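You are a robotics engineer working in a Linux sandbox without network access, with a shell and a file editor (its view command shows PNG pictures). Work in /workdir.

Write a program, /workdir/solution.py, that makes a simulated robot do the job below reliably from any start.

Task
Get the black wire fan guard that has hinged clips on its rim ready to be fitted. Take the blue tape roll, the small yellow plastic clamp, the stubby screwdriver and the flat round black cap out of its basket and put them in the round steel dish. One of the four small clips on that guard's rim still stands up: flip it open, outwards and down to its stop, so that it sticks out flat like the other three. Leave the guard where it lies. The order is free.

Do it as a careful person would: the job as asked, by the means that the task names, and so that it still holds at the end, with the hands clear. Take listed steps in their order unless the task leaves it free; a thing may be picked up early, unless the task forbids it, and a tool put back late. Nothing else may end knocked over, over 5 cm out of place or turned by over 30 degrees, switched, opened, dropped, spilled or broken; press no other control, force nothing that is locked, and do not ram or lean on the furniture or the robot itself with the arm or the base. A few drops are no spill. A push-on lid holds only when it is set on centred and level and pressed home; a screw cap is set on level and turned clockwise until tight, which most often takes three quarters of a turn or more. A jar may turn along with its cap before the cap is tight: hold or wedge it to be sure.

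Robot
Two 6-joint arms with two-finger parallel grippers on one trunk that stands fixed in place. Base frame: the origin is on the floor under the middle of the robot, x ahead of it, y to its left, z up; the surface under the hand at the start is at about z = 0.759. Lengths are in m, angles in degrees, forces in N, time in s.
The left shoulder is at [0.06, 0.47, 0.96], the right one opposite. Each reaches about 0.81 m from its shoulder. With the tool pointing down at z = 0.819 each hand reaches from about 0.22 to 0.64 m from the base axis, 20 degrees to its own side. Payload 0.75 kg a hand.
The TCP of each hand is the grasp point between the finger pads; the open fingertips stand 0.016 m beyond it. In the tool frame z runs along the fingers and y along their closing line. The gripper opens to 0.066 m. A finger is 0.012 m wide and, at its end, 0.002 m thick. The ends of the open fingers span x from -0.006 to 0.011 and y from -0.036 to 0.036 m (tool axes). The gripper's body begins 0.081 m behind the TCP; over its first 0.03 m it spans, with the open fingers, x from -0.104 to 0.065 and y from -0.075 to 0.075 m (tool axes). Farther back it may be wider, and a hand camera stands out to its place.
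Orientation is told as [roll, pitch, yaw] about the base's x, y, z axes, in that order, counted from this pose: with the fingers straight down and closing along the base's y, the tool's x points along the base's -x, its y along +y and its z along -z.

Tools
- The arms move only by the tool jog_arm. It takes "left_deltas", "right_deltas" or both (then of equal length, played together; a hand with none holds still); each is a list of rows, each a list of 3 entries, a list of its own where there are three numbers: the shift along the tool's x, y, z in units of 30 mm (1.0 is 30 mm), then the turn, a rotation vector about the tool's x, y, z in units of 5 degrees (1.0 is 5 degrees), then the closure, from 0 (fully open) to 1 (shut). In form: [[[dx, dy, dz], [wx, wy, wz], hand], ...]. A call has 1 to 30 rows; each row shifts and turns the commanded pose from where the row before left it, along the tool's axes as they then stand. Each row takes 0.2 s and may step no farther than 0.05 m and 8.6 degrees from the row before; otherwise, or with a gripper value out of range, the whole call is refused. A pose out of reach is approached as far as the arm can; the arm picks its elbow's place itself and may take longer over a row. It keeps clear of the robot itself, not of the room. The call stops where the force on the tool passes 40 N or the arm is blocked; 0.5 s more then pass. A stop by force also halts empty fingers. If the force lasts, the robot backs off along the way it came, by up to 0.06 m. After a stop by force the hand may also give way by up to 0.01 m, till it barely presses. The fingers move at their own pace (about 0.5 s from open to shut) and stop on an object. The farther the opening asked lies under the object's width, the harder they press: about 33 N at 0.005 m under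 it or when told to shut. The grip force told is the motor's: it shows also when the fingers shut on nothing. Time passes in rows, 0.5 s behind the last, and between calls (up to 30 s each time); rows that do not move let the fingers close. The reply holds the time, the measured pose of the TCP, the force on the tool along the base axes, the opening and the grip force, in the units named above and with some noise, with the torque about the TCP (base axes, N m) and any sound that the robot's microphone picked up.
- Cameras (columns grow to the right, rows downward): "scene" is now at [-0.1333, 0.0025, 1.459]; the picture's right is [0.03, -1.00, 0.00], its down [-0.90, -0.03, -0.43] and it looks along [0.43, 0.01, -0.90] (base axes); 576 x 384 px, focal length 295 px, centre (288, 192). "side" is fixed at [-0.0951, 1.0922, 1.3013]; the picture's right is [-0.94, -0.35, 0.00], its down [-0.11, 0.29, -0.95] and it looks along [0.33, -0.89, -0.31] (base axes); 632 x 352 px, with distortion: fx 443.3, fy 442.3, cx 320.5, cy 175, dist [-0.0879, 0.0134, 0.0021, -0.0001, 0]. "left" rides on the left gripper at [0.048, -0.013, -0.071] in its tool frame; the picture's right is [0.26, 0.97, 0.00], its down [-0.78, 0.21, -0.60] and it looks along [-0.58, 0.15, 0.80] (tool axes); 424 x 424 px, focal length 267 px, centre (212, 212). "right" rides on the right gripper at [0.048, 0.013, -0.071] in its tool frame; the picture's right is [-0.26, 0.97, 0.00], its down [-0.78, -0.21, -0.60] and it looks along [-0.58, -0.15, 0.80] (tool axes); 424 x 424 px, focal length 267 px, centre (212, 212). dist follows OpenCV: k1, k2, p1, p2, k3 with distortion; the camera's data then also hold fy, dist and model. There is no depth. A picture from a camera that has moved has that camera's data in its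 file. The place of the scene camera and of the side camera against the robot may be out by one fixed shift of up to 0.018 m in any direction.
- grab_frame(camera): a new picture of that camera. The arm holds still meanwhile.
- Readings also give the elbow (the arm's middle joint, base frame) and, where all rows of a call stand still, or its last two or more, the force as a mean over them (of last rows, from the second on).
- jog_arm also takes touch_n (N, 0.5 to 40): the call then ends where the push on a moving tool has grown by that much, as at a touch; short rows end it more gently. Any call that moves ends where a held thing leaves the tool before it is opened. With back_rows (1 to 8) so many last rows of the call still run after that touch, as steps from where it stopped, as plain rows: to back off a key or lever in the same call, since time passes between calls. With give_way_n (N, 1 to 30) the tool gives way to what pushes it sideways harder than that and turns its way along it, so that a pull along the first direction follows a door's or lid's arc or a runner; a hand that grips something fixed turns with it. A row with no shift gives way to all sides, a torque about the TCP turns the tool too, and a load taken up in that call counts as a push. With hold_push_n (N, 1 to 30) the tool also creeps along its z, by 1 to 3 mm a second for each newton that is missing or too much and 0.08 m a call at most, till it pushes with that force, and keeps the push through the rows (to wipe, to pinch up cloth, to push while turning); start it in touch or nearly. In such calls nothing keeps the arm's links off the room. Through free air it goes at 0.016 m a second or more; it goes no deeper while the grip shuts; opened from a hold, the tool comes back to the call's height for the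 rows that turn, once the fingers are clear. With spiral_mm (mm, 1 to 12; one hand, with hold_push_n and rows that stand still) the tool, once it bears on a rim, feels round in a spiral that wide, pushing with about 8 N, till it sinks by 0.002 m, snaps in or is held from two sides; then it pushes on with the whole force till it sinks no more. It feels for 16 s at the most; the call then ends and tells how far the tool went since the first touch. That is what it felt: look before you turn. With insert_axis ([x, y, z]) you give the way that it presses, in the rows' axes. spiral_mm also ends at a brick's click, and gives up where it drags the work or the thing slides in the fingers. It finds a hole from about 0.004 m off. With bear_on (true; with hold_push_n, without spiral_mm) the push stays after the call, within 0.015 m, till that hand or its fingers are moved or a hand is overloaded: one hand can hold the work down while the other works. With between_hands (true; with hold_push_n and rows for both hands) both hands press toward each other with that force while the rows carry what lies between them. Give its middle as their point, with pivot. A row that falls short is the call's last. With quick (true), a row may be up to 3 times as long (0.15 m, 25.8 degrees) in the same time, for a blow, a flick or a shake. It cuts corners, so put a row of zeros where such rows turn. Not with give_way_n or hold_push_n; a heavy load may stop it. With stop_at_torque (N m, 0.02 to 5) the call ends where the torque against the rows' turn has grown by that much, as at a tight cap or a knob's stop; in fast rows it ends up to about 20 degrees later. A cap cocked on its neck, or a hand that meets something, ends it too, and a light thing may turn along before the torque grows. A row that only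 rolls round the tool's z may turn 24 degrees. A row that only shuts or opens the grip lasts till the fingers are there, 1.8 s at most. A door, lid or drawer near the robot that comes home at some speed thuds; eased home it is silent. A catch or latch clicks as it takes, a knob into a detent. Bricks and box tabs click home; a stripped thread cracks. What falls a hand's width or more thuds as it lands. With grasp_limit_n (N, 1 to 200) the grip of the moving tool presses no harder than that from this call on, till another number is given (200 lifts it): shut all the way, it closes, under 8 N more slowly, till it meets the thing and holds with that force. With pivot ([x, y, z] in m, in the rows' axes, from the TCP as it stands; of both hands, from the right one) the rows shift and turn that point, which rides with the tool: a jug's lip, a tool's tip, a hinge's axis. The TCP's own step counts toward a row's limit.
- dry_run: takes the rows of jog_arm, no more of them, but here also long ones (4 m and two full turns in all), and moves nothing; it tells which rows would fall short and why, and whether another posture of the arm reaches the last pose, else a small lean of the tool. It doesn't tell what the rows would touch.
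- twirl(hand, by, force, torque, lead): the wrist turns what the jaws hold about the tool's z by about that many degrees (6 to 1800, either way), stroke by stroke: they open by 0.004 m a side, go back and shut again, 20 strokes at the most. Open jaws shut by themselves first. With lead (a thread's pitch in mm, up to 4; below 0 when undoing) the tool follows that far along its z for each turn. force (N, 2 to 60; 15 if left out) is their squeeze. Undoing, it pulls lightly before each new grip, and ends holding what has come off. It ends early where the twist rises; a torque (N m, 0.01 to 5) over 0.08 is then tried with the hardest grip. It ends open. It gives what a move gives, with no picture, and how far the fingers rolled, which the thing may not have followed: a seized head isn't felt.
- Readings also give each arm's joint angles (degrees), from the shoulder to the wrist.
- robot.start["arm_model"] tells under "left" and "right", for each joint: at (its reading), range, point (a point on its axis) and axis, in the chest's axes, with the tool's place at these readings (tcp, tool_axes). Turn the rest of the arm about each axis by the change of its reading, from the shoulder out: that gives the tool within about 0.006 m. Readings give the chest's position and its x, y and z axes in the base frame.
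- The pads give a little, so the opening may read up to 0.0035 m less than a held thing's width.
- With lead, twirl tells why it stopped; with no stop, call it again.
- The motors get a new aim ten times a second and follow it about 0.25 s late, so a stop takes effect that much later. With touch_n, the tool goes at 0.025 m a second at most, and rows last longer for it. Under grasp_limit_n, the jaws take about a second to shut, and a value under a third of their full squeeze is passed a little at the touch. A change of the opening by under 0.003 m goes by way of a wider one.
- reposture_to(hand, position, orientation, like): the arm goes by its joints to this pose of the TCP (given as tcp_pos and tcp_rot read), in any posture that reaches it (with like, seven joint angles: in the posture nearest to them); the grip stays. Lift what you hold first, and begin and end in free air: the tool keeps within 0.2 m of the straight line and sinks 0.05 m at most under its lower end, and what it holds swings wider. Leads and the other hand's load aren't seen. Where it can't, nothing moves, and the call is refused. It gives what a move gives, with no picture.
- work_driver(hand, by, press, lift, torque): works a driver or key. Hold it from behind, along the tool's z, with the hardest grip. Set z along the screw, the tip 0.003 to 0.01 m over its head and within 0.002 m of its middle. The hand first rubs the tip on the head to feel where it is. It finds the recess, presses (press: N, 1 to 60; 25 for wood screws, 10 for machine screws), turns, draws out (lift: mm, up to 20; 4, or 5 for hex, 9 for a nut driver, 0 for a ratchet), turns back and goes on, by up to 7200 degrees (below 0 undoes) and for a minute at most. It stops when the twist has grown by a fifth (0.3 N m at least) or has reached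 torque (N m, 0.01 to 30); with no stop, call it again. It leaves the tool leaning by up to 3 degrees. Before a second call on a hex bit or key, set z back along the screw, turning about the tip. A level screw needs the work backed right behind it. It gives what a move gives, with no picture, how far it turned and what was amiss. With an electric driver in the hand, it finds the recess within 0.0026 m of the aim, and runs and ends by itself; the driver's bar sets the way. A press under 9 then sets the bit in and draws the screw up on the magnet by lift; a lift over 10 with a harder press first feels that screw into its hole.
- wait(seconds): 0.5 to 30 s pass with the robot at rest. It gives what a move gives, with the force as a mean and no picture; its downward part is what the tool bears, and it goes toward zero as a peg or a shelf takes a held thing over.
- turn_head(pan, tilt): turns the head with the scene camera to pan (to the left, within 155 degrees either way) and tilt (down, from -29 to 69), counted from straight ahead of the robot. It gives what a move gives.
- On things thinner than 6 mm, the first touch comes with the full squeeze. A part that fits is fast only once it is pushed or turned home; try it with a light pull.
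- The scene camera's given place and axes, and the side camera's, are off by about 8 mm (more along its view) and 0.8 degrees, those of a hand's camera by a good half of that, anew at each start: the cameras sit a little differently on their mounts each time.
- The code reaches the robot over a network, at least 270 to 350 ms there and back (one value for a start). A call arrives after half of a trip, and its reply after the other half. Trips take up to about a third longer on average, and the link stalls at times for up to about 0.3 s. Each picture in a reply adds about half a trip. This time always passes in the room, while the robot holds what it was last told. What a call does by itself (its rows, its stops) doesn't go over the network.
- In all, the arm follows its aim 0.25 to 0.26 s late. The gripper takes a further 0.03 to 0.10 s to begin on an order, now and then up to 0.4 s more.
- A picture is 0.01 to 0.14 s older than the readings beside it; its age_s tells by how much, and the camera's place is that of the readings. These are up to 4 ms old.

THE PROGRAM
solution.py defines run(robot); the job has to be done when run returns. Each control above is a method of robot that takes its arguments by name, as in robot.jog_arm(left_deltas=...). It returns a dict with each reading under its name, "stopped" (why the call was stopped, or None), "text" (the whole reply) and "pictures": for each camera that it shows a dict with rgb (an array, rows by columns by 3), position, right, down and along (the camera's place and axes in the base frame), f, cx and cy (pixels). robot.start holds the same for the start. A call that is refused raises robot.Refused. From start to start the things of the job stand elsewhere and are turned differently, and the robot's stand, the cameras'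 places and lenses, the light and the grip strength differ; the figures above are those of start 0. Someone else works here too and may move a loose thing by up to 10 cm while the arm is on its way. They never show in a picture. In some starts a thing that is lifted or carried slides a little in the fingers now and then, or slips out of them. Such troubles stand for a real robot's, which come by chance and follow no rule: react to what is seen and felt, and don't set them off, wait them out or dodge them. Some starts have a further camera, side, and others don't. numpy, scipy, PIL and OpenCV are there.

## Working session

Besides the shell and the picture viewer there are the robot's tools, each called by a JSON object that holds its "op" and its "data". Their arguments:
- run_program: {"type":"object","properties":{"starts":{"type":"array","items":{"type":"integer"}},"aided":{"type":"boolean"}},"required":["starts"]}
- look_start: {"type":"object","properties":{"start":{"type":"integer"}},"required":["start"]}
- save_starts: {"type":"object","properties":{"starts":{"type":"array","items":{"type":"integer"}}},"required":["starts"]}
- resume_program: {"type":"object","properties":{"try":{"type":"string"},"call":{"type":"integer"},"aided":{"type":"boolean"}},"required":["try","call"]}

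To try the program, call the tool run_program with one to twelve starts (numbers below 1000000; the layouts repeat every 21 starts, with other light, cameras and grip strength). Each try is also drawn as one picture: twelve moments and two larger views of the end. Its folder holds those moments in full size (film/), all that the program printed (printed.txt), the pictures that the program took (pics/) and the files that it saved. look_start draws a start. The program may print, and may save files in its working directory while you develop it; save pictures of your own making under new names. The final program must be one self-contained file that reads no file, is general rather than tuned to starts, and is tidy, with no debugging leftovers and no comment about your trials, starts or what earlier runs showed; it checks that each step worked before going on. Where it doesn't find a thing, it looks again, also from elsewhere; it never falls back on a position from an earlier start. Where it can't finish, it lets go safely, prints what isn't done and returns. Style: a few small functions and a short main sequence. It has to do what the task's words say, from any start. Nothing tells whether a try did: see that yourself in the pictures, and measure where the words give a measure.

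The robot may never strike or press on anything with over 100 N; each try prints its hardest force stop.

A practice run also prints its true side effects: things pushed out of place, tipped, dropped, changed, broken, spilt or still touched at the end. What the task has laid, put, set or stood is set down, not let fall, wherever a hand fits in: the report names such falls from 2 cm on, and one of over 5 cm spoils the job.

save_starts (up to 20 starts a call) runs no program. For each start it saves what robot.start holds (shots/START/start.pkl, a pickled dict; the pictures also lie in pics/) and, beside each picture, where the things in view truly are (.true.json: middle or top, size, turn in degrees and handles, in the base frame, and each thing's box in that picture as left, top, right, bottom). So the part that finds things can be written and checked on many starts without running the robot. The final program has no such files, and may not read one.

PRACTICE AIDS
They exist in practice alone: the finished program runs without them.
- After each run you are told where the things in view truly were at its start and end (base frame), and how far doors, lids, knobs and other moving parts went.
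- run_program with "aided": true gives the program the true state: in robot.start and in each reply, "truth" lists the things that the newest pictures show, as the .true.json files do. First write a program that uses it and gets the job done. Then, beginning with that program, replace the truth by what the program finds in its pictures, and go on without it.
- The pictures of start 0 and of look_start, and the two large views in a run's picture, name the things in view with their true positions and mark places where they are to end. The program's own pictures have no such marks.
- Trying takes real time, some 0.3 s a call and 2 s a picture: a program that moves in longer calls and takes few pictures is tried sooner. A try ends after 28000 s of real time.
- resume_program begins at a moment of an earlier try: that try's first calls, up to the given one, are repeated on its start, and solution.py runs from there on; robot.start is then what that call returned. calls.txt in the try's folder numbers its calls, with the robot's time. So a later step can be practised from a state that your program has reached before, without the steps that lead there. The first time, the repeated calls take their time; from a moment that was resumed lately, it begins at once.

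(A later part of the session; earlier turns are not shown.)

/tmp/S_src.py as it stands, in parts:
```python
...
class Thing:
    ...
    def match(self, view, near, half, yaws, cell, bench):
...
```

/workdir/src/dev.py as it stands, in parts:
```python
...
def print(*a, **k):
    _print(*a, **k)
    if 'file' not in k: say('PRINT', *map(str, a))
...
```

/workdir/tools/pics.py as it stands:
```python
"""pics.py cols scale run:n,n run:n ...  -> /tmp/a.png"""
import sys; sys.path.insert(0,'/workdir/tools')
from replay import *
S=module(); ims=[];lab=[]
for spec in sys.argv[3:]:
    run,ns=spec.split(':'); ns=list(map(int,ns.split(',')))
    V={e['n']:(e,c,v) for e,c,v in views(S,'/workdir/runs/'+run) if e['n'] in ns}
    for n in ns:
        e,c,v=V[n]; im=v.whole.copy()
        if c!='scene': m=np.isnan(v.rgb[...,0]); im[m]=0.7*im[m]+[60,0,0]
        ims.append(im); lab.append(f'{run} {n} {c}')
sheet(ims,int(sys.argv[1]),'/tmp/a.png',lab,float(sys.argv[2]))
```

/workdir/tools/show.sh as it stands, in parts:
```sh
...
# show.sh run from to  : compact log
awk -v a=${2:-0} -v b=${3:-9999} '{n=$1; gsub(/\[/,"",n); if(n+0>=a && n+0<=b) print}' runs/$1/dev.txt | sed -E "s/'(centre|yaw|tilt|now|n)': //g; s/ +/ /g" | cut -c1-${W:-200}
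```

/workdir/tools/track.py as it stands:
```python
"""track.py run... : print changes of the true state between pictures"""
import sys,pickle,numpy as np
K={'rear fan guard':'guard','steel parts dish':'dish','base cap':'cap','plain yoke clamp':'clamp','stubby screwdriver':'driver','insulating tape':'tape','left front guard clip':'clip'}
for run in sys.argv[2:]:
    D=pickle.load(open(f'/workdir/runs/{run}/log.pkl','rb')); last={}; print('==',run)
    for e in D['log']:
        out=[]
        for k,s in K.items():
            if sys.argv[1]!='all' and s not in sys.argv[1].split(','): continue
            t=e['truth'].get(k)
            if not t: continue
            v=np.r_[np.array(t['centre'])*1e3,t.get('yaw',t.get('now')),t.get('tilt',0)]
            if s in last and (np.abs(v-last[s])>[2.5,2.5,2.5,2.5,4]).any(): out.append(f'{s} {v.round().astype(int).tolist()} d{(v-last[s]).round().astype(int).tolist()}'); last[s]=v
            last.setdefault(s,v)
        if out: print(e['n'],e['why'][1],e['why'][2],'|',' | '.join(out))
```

```bash
cd /workdir; export OMP_NUM_THREADS=1; cat > tools/lowers.py <<'E'
import re,sys,glob,numpy as np
rx=re.compile(r'\[(\d+) \d+s\]\s+mv (\w) \[(.*?)\] err \[(.*?)\] \[(.*?)\] gap (\S+) (\S+) F \((.*?)\) elb (-?\d+)')
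out=[]
for p in sys.argv[1:]:
  for run in sorted(glob.glob(f'/workdir/runs/{p}')):
    seq=[]
    for l in open(run+'/dev.txt'):
        m=rx.match(l)
        if m:
            pose=np.array(m[3].split(),float); e=np.array(m[4].split(),float); F=np.array(m[8].split(),float)
            if seq and np.abs(seq[-1][1][:2]-pose[:2]).max()>1e-4: seq=[]
            seq.append((int(m[1]),pose,e,F,int(m[9]),float(m[7])))
        elif ' lower ' in l:
            left=float(l.split()[-1]); out.append((run[-11:],left,seq)); seq=[]
for run,left,seq in out:
    touched=len(seq)>1 and seq[-1][1][2]>seq[-2][1][2]
    steps=seq[:-1] if touched else seq
    mid=[s for s in steps[1:-1] if s[2][2]>2.0]
    if left>5.5 or left<-5 or mid or (touched and steps[-1][3][2]<8):
        print(run,steps[-1][0],'left',left,'elb',steps[-1][4],'lean',steps[-1][1][4],'hold' if steps[-1][5]>5 else 'free',' '.join(f'{s[1][2]*1e3:.0f}:{s[2][2]:+.1f}/{s[3][2]:.0f}' for s in steps))
print(len(out))
E
python3 tools/lowers.py '015_*' '013_*'; python3 tools/track.py guard,tape 015_start18; python3 tools/pics.py 2 1.4 015_start18:127
```

```text
015_start16 31 left 1.7 elb 80 lean 0.2 free 801:+2.4/4 787:-0.2/5 775:-0.2/5 769:+0.5/7 765:+2.1/9 761:+5.7/12
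015_start16 64 left 6.2 elb 75 lean 0.0 free 830:-1.6/1 795:-0.1/5 781:-0.5/6 769:+0.9/5 763:+2.1/13 759:+6.2/16
015_start16 73 left 7.3 elb 102 lean 0.0 hold 809:+0.5/5 795:+0.4/5 783:+0.8/6 777:+3.3/10
015_start16 97 left 0.3 elb 62 lean 0.0 hold 833:-0.8/1 795:+3.1/6 781:-0.9/5 769:-1.6/5 763:-1.5/5 759:+0.4/8 755:+4.3/11
015_start16 110 left 5.8 elb 64 lean 0.0 free 795:+1.7/6 781:-0.8/5 769:+0.1/5 763:+1.8/8 759:+5.8/12
015_start16 119 left 7.2 elb 81 lean 0.0 hold 809:+1.7/2 795:-1.3/5 783:-1.2/6 777:+3.2/12
015_start16 157 left 3.0 elb 57 lean 0.4 free 801:+0.0/4 787:-1.3/4 775:+0.5/5 769:+0.4/4 765:+3.0/8
015_start16 169 left 11.0 elb 111 lean 0.4 hold 850:+1.6/4 838:-0.7/6 826:-1.7/5 814:-0.6/6 801:-1.4/6 789:+2.4/5 783:+7.0/10
015_start16 193 left 1.2 elb 55 lean 0.4 hold 872:-8.5/-1 824:+1.3/5 812:+1.1/5 800:+1.4/4 787:-1.8/4 775:+2.4/5 769:+0.6/5 765:+1.3/6 761:+5.2/7
015_start16 214 left 10.7 elb 101 lean 0.0 hold 836:+1.1/6 824:+0.0/6 812:+0.4/6 799:+0.4/6 787:+1.4/4 781:+6.7/12
015_start18 58 left -2.1 elb 80 lean 0.0 free 801:+0.2/6 787:-0.0/5 775:-0.9/5 769:-0.6/5 765:-0.5/5 761:+2.1/10 757:+5.9/14
015_start18 69 left -3.0 elb 71 lean 0.0 hold 833:+0.3/1 802:+0.2/5 788:-0.5/6 776:-1.0/4 770:-1.3/6 766:+2.6/-4 762:+2.3/6 758:+5.0/10
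015_start18 82 left -2.2 elb 62 lean 0.4 free 804:-3.4/3 790:+0.1/6 778:-0.1/4 772:-0.8/6 768:-1.5/6 764:+2.6/7 760:+5.8/10
015_start18 118 left 3.4 elb 58 lean 0.4 hold 850:-0.2/5 838:+0.8/5 826:+0.6/5 814:-1.5/3 801:+0.8/3 789:+0.9/4 783:+1.1/5 779:+3.4/5
015_start18 130 left 14.6 elb 120 lean 0.4 free 806:-0.0/4 792:+0.3/6 780:+4.6/12
015_start18 165 left 6.4 elb 48 lean 0.4 hold 838:-5.5/-3 826:+4.7/5 814:+4.9/6 801:+4.8/4 789:+4.2/4 783:+2.1/4 779:+6.4/6
015_start20 31 left 1.7 elb 87 lean 0.2 free 802:-1.1/3 788:+0.9/5 776:+0.6/5 770:+0.7/5 766:+2.2/7 762:+5.7/12
015_start20 65 left 5.7 elb 46 lean 0.4 hold 811:-0.8/2 797:+0.3/6 785:-0.6/4 779:+1.9/6 775:+5.7/10
015_start20 86 left 59.0 elb 45 lean 0.2 hold 849:-1.0/-1 837:+0.7/5 825:+12.0/14
015_start20 92 left 57.3 elb 108 lean 0.2 hold 884:+5.2/-2 839:-0.6/5 827:+0.0/6 815:+10.3/17
015_start20 100 left 52.1 elb 108 lean 0.2 hold 884:+2.1/-4 839:-1.3/6 827:-0.9/5 815:+5.1/12
015_start20 107 left 7.3 elb 109 lean 0.2 hold 804:+2.0/-8 790:-0.0/5 778:+2.0/7 772:+3.3/8
015_start20 143 left 6.9 elb 51 lean 0.4 hold 850:-0.9/4 838:+0.5/4 826:+1.9/5 814:+2.1/5 801:+2.2/4 789:+2.0/6 783:+3.2/5 779:+6.9/8
015_start20 167 left 12.5 elb 58 lean 0.4 hold 838:-2.0/2 826:-0.3/6 814:-0.2/5 801:-0.4/4 789:+2.2/7 783:+8.5/10
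/015_start4 52 left 2.5 elb 59 lean 0.0 free 795:-1.5/3 781:-0.3/4 769:-0.1/6 763:-0.4/5 759:+2.5/10 755:+6.5/10
/015_start4 63 left 2.2 elb 98 lean 0.0 hold 809:+0.3/4 795:+0.1/5 783:+0.1/4 777:+0.4/6 773:+2.4/8 769:+6.2/17
/015_start4 88 left 2.3 elb 48 lean 0.4 hold 811:-1.7/6 797:+0.3/6 785:-2.8/4 779:-1.2/5 775:+2.2/9 771:+6.3/10
/015_start4 115 left -1.2 elb 68 lean 0.0 hold 884:-4.7/-4 834:-0.4/5 822:-0.4/4 810:-0.7/5 798:-0.1/5 785:-0.4/4 773:-0.4/4 767:-1.4/3 763:+0.7/-5 759:+2.9/11 755:+6.8/14
/015_start4 128 left -0.7 elb 59 lean 0.0 free 799:-5.1/3 785:+2.1/4 773:+3.6/5 767:+0.4/4 763:-0.7/4
/015_start4 142 left -1.8 elb 100 lean 0.0 hold 848:+0.3/5 836:-0.1/4 824:+0.7/5 812:+1.3/4 799:+0.5/4 787:-0.3/5 781:+0.3/4 777:-0.2/6 773:+2.7/9 769:+6.2/20
/015_start4 166 left 0.2 elb 68 lean 0.0 hold 872:-6.8/-2 822:-0.0/5 810:-0.9/6 798:-0.3/5 785:+0.6/5 773:+0.2/5 767:-1.3/4 763:+0.4/6 759:+4.2/8
/015_start4 177 left -1.8 elb 62 lean 0.0 free 799:-1.0/2 785:-0.2/6 773:-1.9/4 767:+2.6/-3 763:-1.8/4
/015_start4 188 left 5.8 elb 102 lean 0.0 hold 836:-1.2/6 824:+0.7/5 812:+0.4/6 799:-0.2/5 787:+0.5/5 781:+2.3/9 777:+5.8/14
015_start43 30 left 3.7 elb 72 lean 0.0 free 801:-0.7/4 787:+2.4/5 775:+2.1/5 769:+1.9/5 765:+3.7/8
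015_start43 51 left 2.6 elb 64 lean 0.0 free 795:-1.1/6 781:-2.5/4 769:-1.3/6 763:-0.3/5 759:+2.6/12 755:+6.6/16
015_start43 85 left 2.4 elb 61 lean 0.0 hold 833:+1.1/-1 795:+1.4/6 781:-0.3/5 769:-1.0/5 763:-1.3/6 759:+2.7/10 755:+6.4/14
015_start43 97 left 2.3 elb 58 lean 0.0 free 795:-3.5/5 781:-0.7/6 769:+0.4/6 763:+1.0/5 759:+2.4/6 755:+6.3/14
015_start43 132 left -0.8 elb 66 lean 0.2 hold 884:-1.3/-3 835:+0.4/4 823:+0.4/6 811:+0.8/5 799:+0.2/4 786:+0.2/6 774:-0.3/4 768:+0.3/4 764:-0.7/4 760:+3.2/8
015_start43 156 left 0.1 elb 85 lean 0.0 hold 848:+2.8/4 836:+1.1/4 824:+0.2/6 812:+0.6/5 799:+1.0/5 787:+0.8/5 781:+0.2/5 777:+1.5/3 773:+4.1/6
015_start43 180 left 2.4 elb 61 lean 0.0 hold 872:-1.9/-2 822:+1.3/5 810:+0.2/6 798:-0.1/5 785:-0.1/6 773:-0.4/5 767:-0.3/4 763:+2.9/7 759:+6.4/14
015_start43 201 left 7.6 elb 91 lean 0.0 hold 836:+3.0/5 824:+0.5/5 812:+0.7/5 799:+0.7/7 787:+0.8/6 781:+3.6/11
015_start45 31 left -0.1 elb 82 lean 0.2 free 801:+0.6/4 787:+2.4/5 775:+0.5/6 769:+1.3/6 765:+1.2/8 761:+3.9/12
015_start45 40 left 4.4 elb 59 lean 0.2 hold 842:-1.8/0 796:-2.1/4 782:+1.0/5 770:+2.4/4 764:+1.0/5 760:+4.4/9
015_start45 78 left -1.1 elb 90 lean 0.0 free 830:-4.5/1 801:-1.3/5 787:-0.3/6 775:-1.2/5 769:+0.0/6 765:+0.5/8 761:+3.0/10 757:+6.9/17
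015_start45 123 left 2.3 elb 105 lean 0.2 free 804:-0.3/4 790:+1.5/6 778:+2.3/5 772:+2.2/5 768:+2.3/6
015_start45 135 left 3.1 elb 62 lean 0.2 hold 884:-6.3/-3 835:-0.1/4 823:+1.8/4 811:+1.8/4 799:+1.2/4 786:+1.6/5 774:+2.4/4 768:+2.5/2 764:+4.8/-3 760:+7.1/13
015_start45 160 left -1.9 elb 95 lean 0.0 hold 848:+4.5/6 836:+0.9/5 824:+0.0/6 812:-0.9/5 799:+0.9/2 787:+0.2/5 781:-0.7/6 777:-0.5/4 773:+2.5/9 769:+6.1/18
015_start45 183 left 3.7 elb 61 lean 0.0 hold 872:-3.2/-2 822:-0.9/5 810:+2.0/5 798:+1.8/5 785:+3.4/4 773:+0.2/5 767:-0.2/5 763:+3.7/9
015_start45 204 left 7.8 elb 101 lean 0.0 hold 836:+1.5/5 824:+1.9/6 812:+0.1/5 799:+1.3/6 787:+0.2/5 781:+3.8/13
015_start49 31 left 1.2 elb 85 lean 0.0 free 800:-0.3/6 786:+0.5/4 774:-0.5/4 768:+0.2/5 764:+2.7/8 760:+5.2/12
015_start49 89 left 2.3 elb 60 lean 0.0 hold 833:-1.5/0 795:-1.3/5 781:+0.4/4 769:-1.1/5 763:-0.9/4 759:+2.2/6 755:+6.3/9
015_start49 102 left -2.7 elb 68 lean 0.0 free 795:+0.3/5 781:+1.3/6 769:+4.0/4 763:+2.9/5 759:+2.3/4 755:+1.4/7 751:+5.3/9
015_start49 163 left 0.9 elb 105 lean 0.0 hold 848:-0.3/5 836:-1.1/5 824:-1.4/5 812:-2.5/4 799:-1.1/5 787:-0.0/4 781:+1.2/3 777:+2.2/4 773:+4.9/14
015_start49 208 left 8.9 elb 94 lean 0.0 hold 836:+0.6/5 824:-3.6/2 812:+0.9/5 799:-0.3/5 787:-0.3/6 781:+4.9/14
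015_start52 55 left 1.3 elb 89 lean 0.0 free 801:+0.6/6 787:-0.7/5 775:-0.8/5 769:-0.1/5 765:+2.7/8 761:+5.3/15
015_start52 64 left 3.2 elb 60 lean 0.0 hold 833:-1.1/0 795:+0.4/6 781:+0.6/5 769:-0.4/5 763:+0.1/4 759:+3.2/8
015_start52 78 left -5.4 elb 61 lean 0.0 free 795:-2.0/3 781:-1.2/5 769:-0.1/5 763:-0.5/4 759:-1.1/4 755:-0.9/5 751:+2.6/10 747:+6.6/15
015_start52 164 left 6.2 elb 40 lean 0.4 hold 838:-2.2/1 826:-0.2/6 814:+0.4/4 801:-0.1/4 789:+1.0/6 783:+2.3/6 779:+6.2/7
015_start55 40 left 3.9 elb 79 lean 0.0 hold 842:-1.9/-0 795:+3.5/6 781:-0.2/5 769:-0.9/5 763:+1.6/7 759:+3.9/13
015_start55 64 left 3.2 elb 80 lean 0.4 hold 811:+0.8/5 797:+1.3/5 785:+1.4/5 779:+0.4/6 775:+3.2/8
015_start55 78 left 0.4 elb 120 lean 0.2 free 802:+0.1/5 788:-0.5/6 776:-0.2/7 770:-0.3/7 766:+2.4/11 762:+4.4/17
015_start55 88 left 4.0 elb 48 lean 0.2 hold 810:-2.3/0 796:+1.1/6 784:+1.9/5 778:+1.3/5 774:+4.0/8
015_start55 161 left -0.6 elb 69 lean 0.4 hold 850:+0.6/5 838:+1.6/6 826:+1.4/5 814:+0.5/4 801:+0.3/4 789:+0.7/4 783:+1.1/4 779:+2.6/5 775:+3.4/8
015_start55 182 left 28.6 elb 45 lean 0.4 hold 838:-2.6/1 826:+0.9/-0 814:-0.2/3 801:+6.6/4
015_start55 194 left -1.9 elb 143 lean 0.4 hold 872:+7.6/-1 829:-2.3/8 818:-0.1/9 806:+0.3/8 793:+0.0/8 781:+1.2/6 775:+1.2/7 771:+2.0/7 767:+2.4/11 763:+6.1/18
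015_start55 218 left 2.3 elb 129 lean 0.4 free 805:-1.4/7 791:+2.3/6 779:+2.4/7 773:+2.3/7 769:+2.3/7
015_start55 228 left 9.7 elb 46 lean 0.4 hold 838:-2.5/1 826:-6.1/3 814:-0.0/4 801:+1.8/6 789:+2.2/4 783:+5.7/6
015_start57 35 left -0.2 elb 71 lean 0.0 free 801:+0.5/3 787:+0.2/5 775:-0.5/4 769:-0.3/5 765:+2.2/8 761:+3.8/10
015_start57 45 left 2.7 elb 57 lean 0.0 hold 842:+1.3/-2 795:+1.0/6 781:-0.8/4 769:-0.2/5 763:-0.0/5 759:+2.7/8 755:+6.7/11
015_start57 223 left 0.4 elb 57 lean 0.4 hold 872:-5.6/-2 824:-0.7/5 812:-0.3/5 800:+1.0/5 787:+0.3/5 775:+2.3/4 769:+0.6/5 765:+0.4/3 761:+4.6/5 757:+8.4/11
015_start57 246 left 11.0 elb 90 lean 0.4 hold 838:+2.3/5 826:+0.7/5 814:-0.0/5 801:+0.6/5 789:+1.4/6 783:+7.0/10
/015_start6 34 left 8.2 elb 132 lean 0.4 hold 811:+1.5/6 797:-0.2/6 785:+0.5/7 779:+4.2/13
/015_start6 103 left 7.9 elb 127 lean 0.0 hold 836:+0.8/7 824:-0.4/5 812:+0.6/6 799:+1.3/6 787:+0.9/9 781:+3.9/14
/015_start9 31 left 1.0 elb 80 lean 0.2 free 802:-0.2/4 788:+1.5/6 776:+1.9/5 770:-0.6/5 766:+2.8/8 762:+5.0/10
/015_start9 86 left 3.0 elb 56 lean 0.0 hold 833:-1.7/0 795:+1.9/6 781:-1.0/4 769:-1.4/3 763:-0.1/5 759:+3.0/5
/015_start9 134 left -0.1 elb 67 lean 0.2 hold 884:-3.2/-4 835:-0.6/4 823:+0.8/5 811:+0.4/5 799:+0.8/5 786:-0.3/3 774:-0.8/4 768:+0.2/4 764:+0.3/4 760:+3.9/8
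/015_start9 204 left 10.6 elb 60 lean 0.0 hold 836:-1.8/5 824:-0.4/6 812:-0.0/5 799:-2.0/4 787:+2.5/6 781:+6.6/9
/013_start0 113 left 3.1 elb 67 lean 0.0 hold 830:-1.7/0 795:+0.2/5 781:+0.8/4 769:+0.7/6 763:+1.3/5 759:+3.1/7
/013_start0 207 left 2.4 elb 66 lean 0.0 hold 862:-3.4/-2 818:-0.8/5 798:-1.1/5 785:-0.0/5 773:+0.2/4 767:-0.9/7 763:+2.9/9 759:+6.4/13
/013_start0 229 left 8.8 elb 106 lean 0.0 hold 832:+2.9/6 812:-0.3/6 799:-1.0/6 787:-0.6/7 781:+4.8/16
013_start12 30 left 3.4 elb 80 lean 0.0 free 800:+1.9/6 786:-0.4/7 774:-0.7/6 768:+1.0/6 764:+3.4/8
013_start12 86 left 4.6 elb 59 lean 0.4 hold 811:-6.2/-5 797:+2.8/4 785:+3.9/6 779:+3.8/5 775:+5.1/4 771:+8.6/11
013_start12 112 left -1.6 elb 60 lean 0.0 hold 868:-4.1/-4 824:+0.2/5 810:-1.9/2 798:+0.1/5 785:-1.3/4 773:-0.0/3 767:+0.4/4 763:+0.1/4 759:+2.5/12 755:+6.4/14
013_start12 136 left 6.3 elb 58 lean 0.2 hold 838:+1.0/4 825:+0.2/4 813:+0.3/5 800:+0.5/6 788:-0.8/4 782:+2.5/7 778:+6.3/9
013_start12 182 left 7.2 elb 53 lean 0.4 hold 834:-0.2/6 814:+0.8/5 801:-0.6/4 789:+0.6/5 783:+3.0/8 779:+7.2/11
013_start16 31 left 1.9 elb 80 lean 0.2 free 801:+1.0/2 787:+0.6/6 775:+0.2/6 769:+1.0/6 765:+3.0/7 761:+5.9/11
013_start16 40 left 6.1 elb 57 lean 0.2 hold 838:+1.1/-2 796:+0.0/5 782:-1.0/5 770:+0.0/4 764:+1.6/6 760:+6.1/7
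013_start16 133 left -0.6 elb 57 lean 0.2 hold 868:-2.8/-4 824:-0.2/4 811:-0.0/5 799:-0.0/4 786:+0.5/5 774:-0.0/5 768:-1.2/4 764:+3.1/-3 760:+3.4/6
013_start16 153 left 43.2 elb 86 lean 0.0 hold 838:+5.0/5 824:+2.2/12 812:+8.2/15
013_start16 158 left 54.1 elb 70 lean 0.0 hold 868:-0.1/-0 824:-0.0/5 810:+7.1/11
013_start16 199 left 10.2 elb 97 lean 0.0 hold 838:-0.3/5 824:-1.3/4 812:+0.1/5 799:+0.6/5 787:+0.5/7 781:+6.2/14
013_start16 225 left 1.5 elb 106 lean 0.0 free 805:+0.4/6 791:+1.1/6 779:+2.4/7 773:+1.7/6 769:+1.5/4
013_start16 235 left 2.9 elb 56 lean 0.0 hold 862:-2.3/-2 818:-0.6/6 798:+0.6/6 785:+2.0/5 773:+1.0/4 767:+1.0/3 763:+3.3/4 759:+6.9/9
013_start16 248 left 1.4 elb 66 lean 0.0 free 830:-2.2/-8 799:+0.4/5 785:+1.2/5 773:+2.3/5 767:+1.5/6 763:+1.4/7
013_start17 54 left 0.9 elb 59 lean 0.0 free 795:-0.9/4 781:-0.4/6 769:+4.4/6 763:+1.2/5 759:+1.8/4 755:+4.9/8
013_start17 88 left 3.3 elb 66 lean 0.0 hold 830:-3.9/1 795:+3.1/6 781:-0.2/5 769:-0.4/6 763:-0.3/8 759:+3.3/12
013_start17 100 left 0.8 elb 58 lean 0.0 free 795:-2.2/6 781:-1.8/5 769:+1.7/5 763:+2.4/5 759:+0.8/11 755:+4.8/13
013_start17 108 left 13.0 elb 89 lean 0.0 hold 809:+1.4/5 795:+2.0/4 783:+3.0/6
013_start17 133 left -1.1 elb 65 lean 0.0 hold 868:-3.8/-3 824:+0.2/5 810:+0.8/5 798:+0.1/6 785:+0.8/5 773:+0.1/5 767:-2.2/3 763:-1.0/7 759:+2.9/8 755:+6.9/14
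013_start17 155 left 6.0 elb 88 lean 0.2 hold 838:+0.6/5 825:+1.7/4 813:+1.3/5 800:+0.4/6 788:+0.8/5 782:+2.7/8 778:+6.0/11
013_start17 170 left 2.2 elb 117 lean 0.0 free 803:+0.8/5 789:+1.5/6 777:+2.2/7 771:+2.6/6 767:+2.2/7
013_start17 200 left 6.0 elb 83 lean 0.0 hold 832:+2.8/6 812:+0.0/5 799:+1.7/4 787:+1.4/5 781:+2.4/5 777:+6.0/9
013_start18 42 left 2.6 elb 54 lean 0.4 hold 811:+2.2/3 797:-0.5/5 785:-1.1/6 779:+0.8/4 775:+2.9/6 771:+6.6/9
013_start18 68 left -2.8 elb 71 lean 0.0 hold 830:-0.0/-0 802:+1.4/5 788:-0.7/6 776:-0.0/6 770:-1.6/4 766:-0.6/4 762:+2.9/8 758:+5.2/10
013_start18 81 left -3.5 elb 62 lean 0.4 free 804:-3.1/3 790:-0.8/5 778:-0.1/6 772:-1.4/5 768:-1.7/6 764:+2.3/9 760:+4.5/11
013_start18 116 left 6.2 elb 54 lean 0.4 hold 839:+0.7/5 826:+0.3/5 814:+0.0/3 801:-0.7/4 789:-0.6/4 783:+2.1/6 779:+6.2/9
013_start18 160 left 7.8 elb 107 lean 0.4 hold 834:+2.0/6 814:-0.3/6 801:-0.8/6 789:-0.7/6 783:+3.8/10
013_start19 42 left 3.8 elb 59 lean 0.2 hold 838:-0.2/-0 796:+2.9/5 782:-0.2/5 770:-0.1/5 764:-0.1/3 760:+3.8/10
013_start19 136 left -1.2 elb 60 lean 0.2 hold 868:-2.4/-3 824:-1.3/4 811:-0.0/5 799:+0.3/4 786:+1.3/4 774:-1.5/3 768:-0.4/4 764:-0.6/3 760:+2.8/7 756:+6.8/11
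013_start19 160 left -1.9 elb 111 lean 0.0 hold 838:+0.9/6 824:-1.2/5 812:-0.4/5 799:-0.7/5 787:-0.6/6 781:-0.0/5 777:-0.0/5 773:+2.3/13 769:+6.1/22
013_start19 183 left 2.5 elb 60 lean 0.2 hold 862:-3.2/-2 819:-0.3/4 799:+0.6/5 786:-0.0/6 774:-0.5/5 768:-0.6/5 764:+2.6/9 760:+6.5/12
013_start19 203 left 8.4 elb 99 lean 0.0 hold 832:+1.3/6 812:-0.7/6 799:-0.1/6 787:+0.4/5 781:+4.4/11
/013_start2 31 left 2.1 elb 80 lean 0.2 free 802:-1.5/4 788:-2.2/6 776:-1.1/5 770:-0.4/6 766:+2.4/10 762:+6.1/14
/013_start2 53 left 6.4 elb 87 lean 0.4 free 797:-0.7/4 783:+0.8/4 771:+0.1/4 765:+2.4/9 761:+6.4/15
/013_start2 63 left 6.1 elb 73 lean 0.4 hold 811:+0.5/6 797:+0.1/4 785:+0.4/5 779:+2.2/7 775:+6.1/9
/013_start2 77 left 1.6 elb 88 lean 0.0 free 800:+0.2/6 786:-0.3/6 774:-0.5/4 768:-0.3/6 764:+2.9/10 760:+5.6/16
/013_start2 87 left 2.7 elb 57 lean 0.0 hold 830:+0.1/-0 795:+1.2/5 781:-0.3/5 769:+0.0/5 763:-0.1/5 759:+2.9/9 755:+6.7/12
/013_start2 100 left 6.3 elb 78 lean 0.0 free 795:-0.3/5 781:+0.5/5 769:+0.0/4 763:+2.3/8 759:+6.3/17
/013_start2 110 left 6.1 elb 78 lean 0.0 hold 830:+0.7/1 809:+0.7/5 795:-0.9/4 783:-0.2/4 777:+2.2/7 773:+6.1/15
/013_start2 123 left 1.1 elb 102 lean 0.2 free 804:-1.2/3 790:+0.2/6 778:+0.6/6 772:+2.3/5 768:+1.1/6
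/013_start2 134 left -0.8 elb 61 lean 0.2 hold 868:-2.9/-3 824:+0.2/5 811:-0.5/5 799:+0.2/5 786:+0.2/5 774:-0.1/4 768:+0.3/5 764:+0.2/4 760:+3.2/7
/013_start2 159 left 2.1 elb 61 lean 0.0 hold 838:+1.4/5 824:-0.6/4 812:-1.4/3 799:-1.5/4 787:-0.4/4 781:-0.2/4 777:+2.2/9 773:+6.1/14
/013_start2 204 left 9.2 elb 69 lean 0.0 hold 832:+3.8/5 812:-0.1/5 799:+0.7/5 787:+0.1/4 781:+5.2/8
013_start20 40 left 4.8 elb 54 lean 0.4 hold 838:-3.8/1 811:-2.3/5 797:+1.3/4 785:+0.1/5 779:+1.5/4 775:+4.8/7
013_start20 65 left 3.6 elb 61 lean 0.2 hold 810:+2.5/-1 796:-1.6/5 784:+1.5/4 778:+2.7/5 774:+3.6/8
013_start20 222 left 3.5 elb 47 lean 0.2 hold 838:-1.1/-1 825:-1.3/3 813:-0.2/5 800:-0.6/6 788:+0.8/4 782:+2.3/5 778:+5.4/-3 774:+7.5/11
013_start20 249 left -1.5 elb 133 lean 0.4 hold 862:+5.0/-3 825:-2.1/6 805:+0.1/6 792:-0.7/4 780:-0.6/6 774:-0.1/6 770:+1.3/6 766:+2.9/8 762:+6.5/16
013_start20 353 left 24.0 elb 74 lean 0.2 free 796:+1.7/7 782:+2.9/8 770:+14.0/19
013_start20 382 left 6.5 elb 64 lean 0.0 hold 832:+0.0/5 812:+0.6/3 799:+0.2/5 787:+0.5/4 781:+2.9/9 777:+6.5/10
/013_start5 38 left 8.0 elb 59 lean 0.0 hold 838:-1.1/-0 795:+2.0/6 781:+1.2/5 769:+1.1/5 763:+4.0/9
/013_start5 84 left 6.5 elb 50 lean 0.4 hold 811:+0.4/6 797:-0.6/4 785:-0.2/6 779:+2.5/7 775:+6.5/10
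/013_start5 109 left 2.2 elb 62 lean 0.0 hold 868:-2.8/-3 824:+0.3/5 810:+0.6/5 798:+0.4/5 785:-0.4/5 773:-0.6/5 767:-0.1/6 763:+2.3/9 759:+6.2/11
/013_start5 143 left 15.0 elb 115 lean 0.0 free 805:+0.2/7 791:+0.5/7 779:+5.0/17
/013_start5 199 left 7.3 elb 81 lean 0.0 hold 832:+2.5/5 812:+0.9/6 799:+0.9/5 787:+1.3/5 781:+3.3/8
/013_start6 35 left 4.1 elb 81 lean 0.0 free 801:-1.8/5 787:+0.5/6 775:-0.1/5 769:+1.8/5 765:+4.1/7
/013_start6 45 left 6.8 elb 115 lean 0.0 hold 809:-0.9/7 795:+0.4/7 783:-0.4/6 777:+3.0/13 773:+6.8/22
/013_start6 114 left 4.6 elb 120 lean 0.0 hold 832:+1.7/6 812:-0.7/7 799:+0.9/6 787:+0.8/6 781:+2.8/12 777:+4.6/16
/013_start8 31 left 5.3 elb 51 lean 0.4 free 802:-4.3/2 788:-2.2/4 776:+0.2/4 770:+2.2/6 766:+5.3/7
/013_start8 41 left 5.9 elb 118 lean 0.4 hold 811:-0.2/6 797:-0.5/6 785:-1.7/6 779:+2.1/9 775:+5.9/16
/013_start8 65 left 2.6 elb 61 lean 0.2 hold 830:-1.4/-0 796:+0.8/5 782:-1.2/4 770:+0.5/5 764:-1.0/5 760:+3.0/-3 756:+6.6/10
/013_start8 138 left -0.6 elb 85 lean 0.0 hold 838:+0.3/5 824:-0.3/4 812:-0.4/4 799:-0.1/5 787:+0.6/5 781:+0.5/4 777:+1.0/4 773:+4.0/6 769:+7.4/14
/013_start8 161 left 1.3 elb 75 lean 0.0 hold 862:-2.8/-2 823:+0.6/6 803:+0.6/4 790:+1.2/5 778:+3.2/4 772:+2.1/5 768:+2.9/6 764:+5.3/9
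/013_start8 172 left -0.2 elb 54 lean 0.2 free 807:-0.9/4 793:-0.6/4 781:-0.4/3 775:+2.7/5 771:-0.2/5
/013_start8 181 left 7.9 elb 103 lean 0.2 hold 833:-1.1/6 813:-0.5/4 800:+1.8/6 788:+2.2/4 782:+3.9/9
/013_start9 33 left 0.2 elb 80 lean 0.2 free 802:+0.4/2 788:+0.6/5 776:+0.2/5 770:+0.3/4 766:+2.1/6 762:+4.2/10
/013_start9 43 left 2.6 elb 63 lean 0.2 hold 838:-0.6/-1 796:-0.4/6 782:+0.8/6 770:-0.9/5 764:-0.8/5 760:+2.6/11 756:+6.6/14
/013_start9 66 left -0.1 elb 68 lean 0.4 hold 811:-1.7/5 797:+0.8/5 785:-0.6/4 779:+0.3/5 775:-0.0/6 771:+3.9/8
/013_start9 113 left -1.2 elb 71 lean 0.0 hold 809:+0.6/2 795:-0.2/5 783:-0.2/5 777:-0.3/5 773:-1.0/5 769:+2.9/10 765:+6.8/15
/013_start9 138 left -1.4 elb 66 lean 0.2 hold 868:-3.6/-3 824:+2.1/5 811:-0.5/4 799:-1.3/4 786:-0.0/4 774:-0.7/4 768:-0.8/4 764:-1.2/3 760:+2.8/8 756:+6.6/15
/013_start9 194 left -2.4 elb 72 lean 0.2 hold 838:+1.1/5 825:+0.1/4 813:-0.0/4 800:-0.6/4 788:-0.0/4 782:+1.6/4 778:+1.1/4 774:+2.3/7 770:+5.6/10
/013_start9 217 left 5.0 elb 59 lean 0.4 hold 862:-5.9/-1 820:+0.8/5 800:+0.5/5 787:-2.5/4 775:-2.8/4 769:+0.5/7 765:+4.6/5 761:+9.0/8
/013_start9 237 left 7.4 elb 80 lean 0.4 hold 834:-0.6/4 814:-0.0/4 801:-0.7/4 789:-0.2/3 783:+3.4/6
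348
== 015_start18
136 attempt run | tape [407, 166, 773, -85, 0] d[47, 6, 0, 5, -2]
158 put advance | tape [387, -101, 871, -61, 2] d[-20, -267, 98, 24, 2]
171 overlook inspect_dish | tape [381, -101, 789, -59, 13] d[-6, 0, -82, 2, 11]
```

View /tmp/a.png

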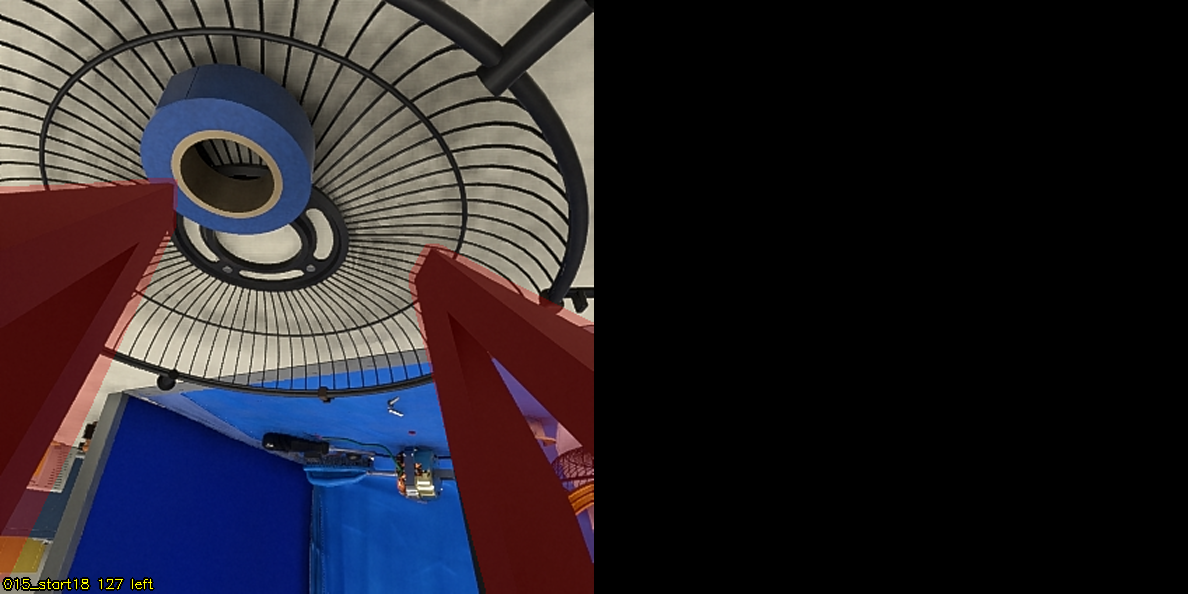

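```bash
cd /workdir; export OMP_NUM_THREADS=1; cat tools/track.py; python3 tools/track.py guard,dish 015_start{4,57,16,45,18,6,55,52}; grep -E "mark" runs/015_start*/dev.txt | sed -E "s/'(centre|yaw|tilt|now|n)': //g; s/ +/ /g" | cut -c1-120
```

```text
"""track.py run... : print changes of the true state between pictures"""
import sys,pickle,numpy as np
K={'rear fan guard':'guard','steel parts dish':'dish','base cap':'cap','plain yoke clamp':'clamp','stubby screwdriver':'driver','insulating tape':'tape','left front guard clip':'clip'}
for run in sys.argv[2:]:
    D=pickle.load(open(f'/workdir/runs/{run}/log.pkl','rb')); last={}; print('==',run)
    for e in D['log']:
        out=[]
        for k,s in K.items():
            if sys.argv[1]!='all' and s not in sys.argv[1].split(','): continue
            t=e['truth'].get(k)
            if not t: continue
            v=np.r_[np.array(t['centre'])*1e3,t.get('yaw',t.get('now')),t.get('tilt',0)]
            if s in last and (np.abs(v-last[s])>[2.5,2.5,2.5,2.5,4]).any(): out.append(f'{s} {v.round().astype(int).tolist()} d{(v-last[s]).round().astype(int).tolist()}'); last[s]=v
            last.setdefault(s,v)
        if out: print(e['n'],e['why'][1],e['why'][2],'|',' | '.join(out))
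== 015_start4
82 put advance | guard [359, 230, 784, 5, 0] d[-1, 0, 0, 5, 0]
== 015_start57
98 locate advance | guard [415, 184, 784, -3, 0] d[5, 4, 0, -3, 0]
== 015_start16
== 015_start45
== 015_start18
== 015_start6
30 put advance | guard [360, -73, 784, 0, 0] d[0, -3, 0, 0, 0]
97 put advance | guard [362, -70, 784, 2, 0] d[2, 3, 0, 2, 0]
== 015_start55
== 015_start52
46 overlook inspect_dish | dish [378, -130, 780, -134, 0] d[-1, 2, 0, -3, 0]
145 overlook inspect_dish | dish [381, -131, 780, -134, 0] d[3, -1, 0, 0, 0]
runs/015_start16/dev.txt:[17 41s] mark 252.5882 -1.7189 0.772 {[0.377, 0.049, 0.815], 0.0, 17}
runs/015_start16/dev.txt:[23 54s] mark 253.1612 92.8192 0.869 {[0.375, 0.041, 0.797], 90.0, 23}
runs/015_start18/dev.txt:[17 40s] mark 256.1432 2.2918 0.9871 {[0.377, -0.001, 0.815], 0.0, 17}
runs/015_start18/dev.txt:[23 53s] mark 256.4297 91.1003 0.883 {[0.375, -0.009, 0.797], 90.0, 23}
runs/015_start20/dev.txt:[17 40s] mark 258.3178 2.2918 0.9126 {[0.377, 0.099, 0.815], 0.0, 17}
runs/015_start20/dev.txt:[23 53s] mark 258.0313 92.8192 0.8698 {[0.374, 0.092, 0.797], 90.0, 23}
runs/015_start4/dev.txt:[17 41s] mark 259.9821 -0.0 0.8522 {[0.327, 0.099, 0.815], 0.0, 17}
runs/015_start4/dev.txt:[23 54s] mark 260.7269 92.8192 0.9107 {[0.325, 0.091, 0.797], 90.0, 23}
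runs/015_start43/dev.txt:[17 41s] mark 257.2059 1.1459 0.8739 {[0.377, 0.049, 0.815], 0.0, 17}
runs/015_start43/dev.txt:[23 54s] mark 256.1746 92.8192 0.8668 {[0.373, 0.042, 0.797], 90.0, 23}
runs/015_start45/dev.txt:[17 39s] mark 254.7941 -0.0 0.9603 {[0.377, 0.049, 0.815], 0.0, 17}
runs/015_start45/dev.txt:[23 52s] mark 254.9374 89.9544 0.9675 {[0.375, 0.041, 0.797], 90.0, 23}
runs/015_start49/dev.txt:[17 41s] mark 253.7941 2.2918 0.987 {[0.327, 0.049, 0.815], 0.0, 17}
runs/015_start49/dev.txt:[23 54s] mark 252.7628 88.8085 0.9719 {[0.324, 0.042, 0.797], 90.0, 23}
runs/015_start52/dev.txt:[17 42s] mark 254.539 1.1459 0.8935 {[0.377, 0.049, 0.815], 0.0, 17}
runs/015_start52/dev.txt:[23 56s] mark 253.7941 92.2462 0.8896 {[0.373, 0.042, 0.797], 90.0, 23}
runs/015_start55/dev.txt:[17 40s] mark 256.1119 1.1459 0.9775 {[0.327, 0.099, 0.815], 0.0, 17}
runs/015_start55/dev.txt:[23 54s] mark 255.3671 89.3814 0.9627 {[0.325, 0.092, 0.797], 90.0, 23}
runs/015_start57/dev.txt:[21 43s] mark 258.2059 1.1459 0.9384 {[0.377, 0.049, 0.815], 0.0, 21}
runs/015_start57/dev.txt:[27 56s] mark 257.3178 92.2462 0.9495 {[0.373, 0.042, 0.797], 90.0, 27}
runs/015_start6/dev.txt:[12 28s] mark 258.8075 -0.0 0.9287 {[0.327, -0.201, 0.815], 0.0, 12}
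runs/015_start6/dev.txt:[18 40s] mark 259.094 92.2462 0.9135 {[0.325, -0.211, 0.797], 90.0, 18}
runs/015_start9/dev.txt:[17 41s] mark 256.1432 1.1459 0.8863 {[0.377, 0.049, 0.815], 0.0, 17}
runs/015_start9/dev.txt:[23 54s] mark 255.2552 92.2462 0.8892 {[0.373, 0.042, 0.797], 90.0, 23}
```

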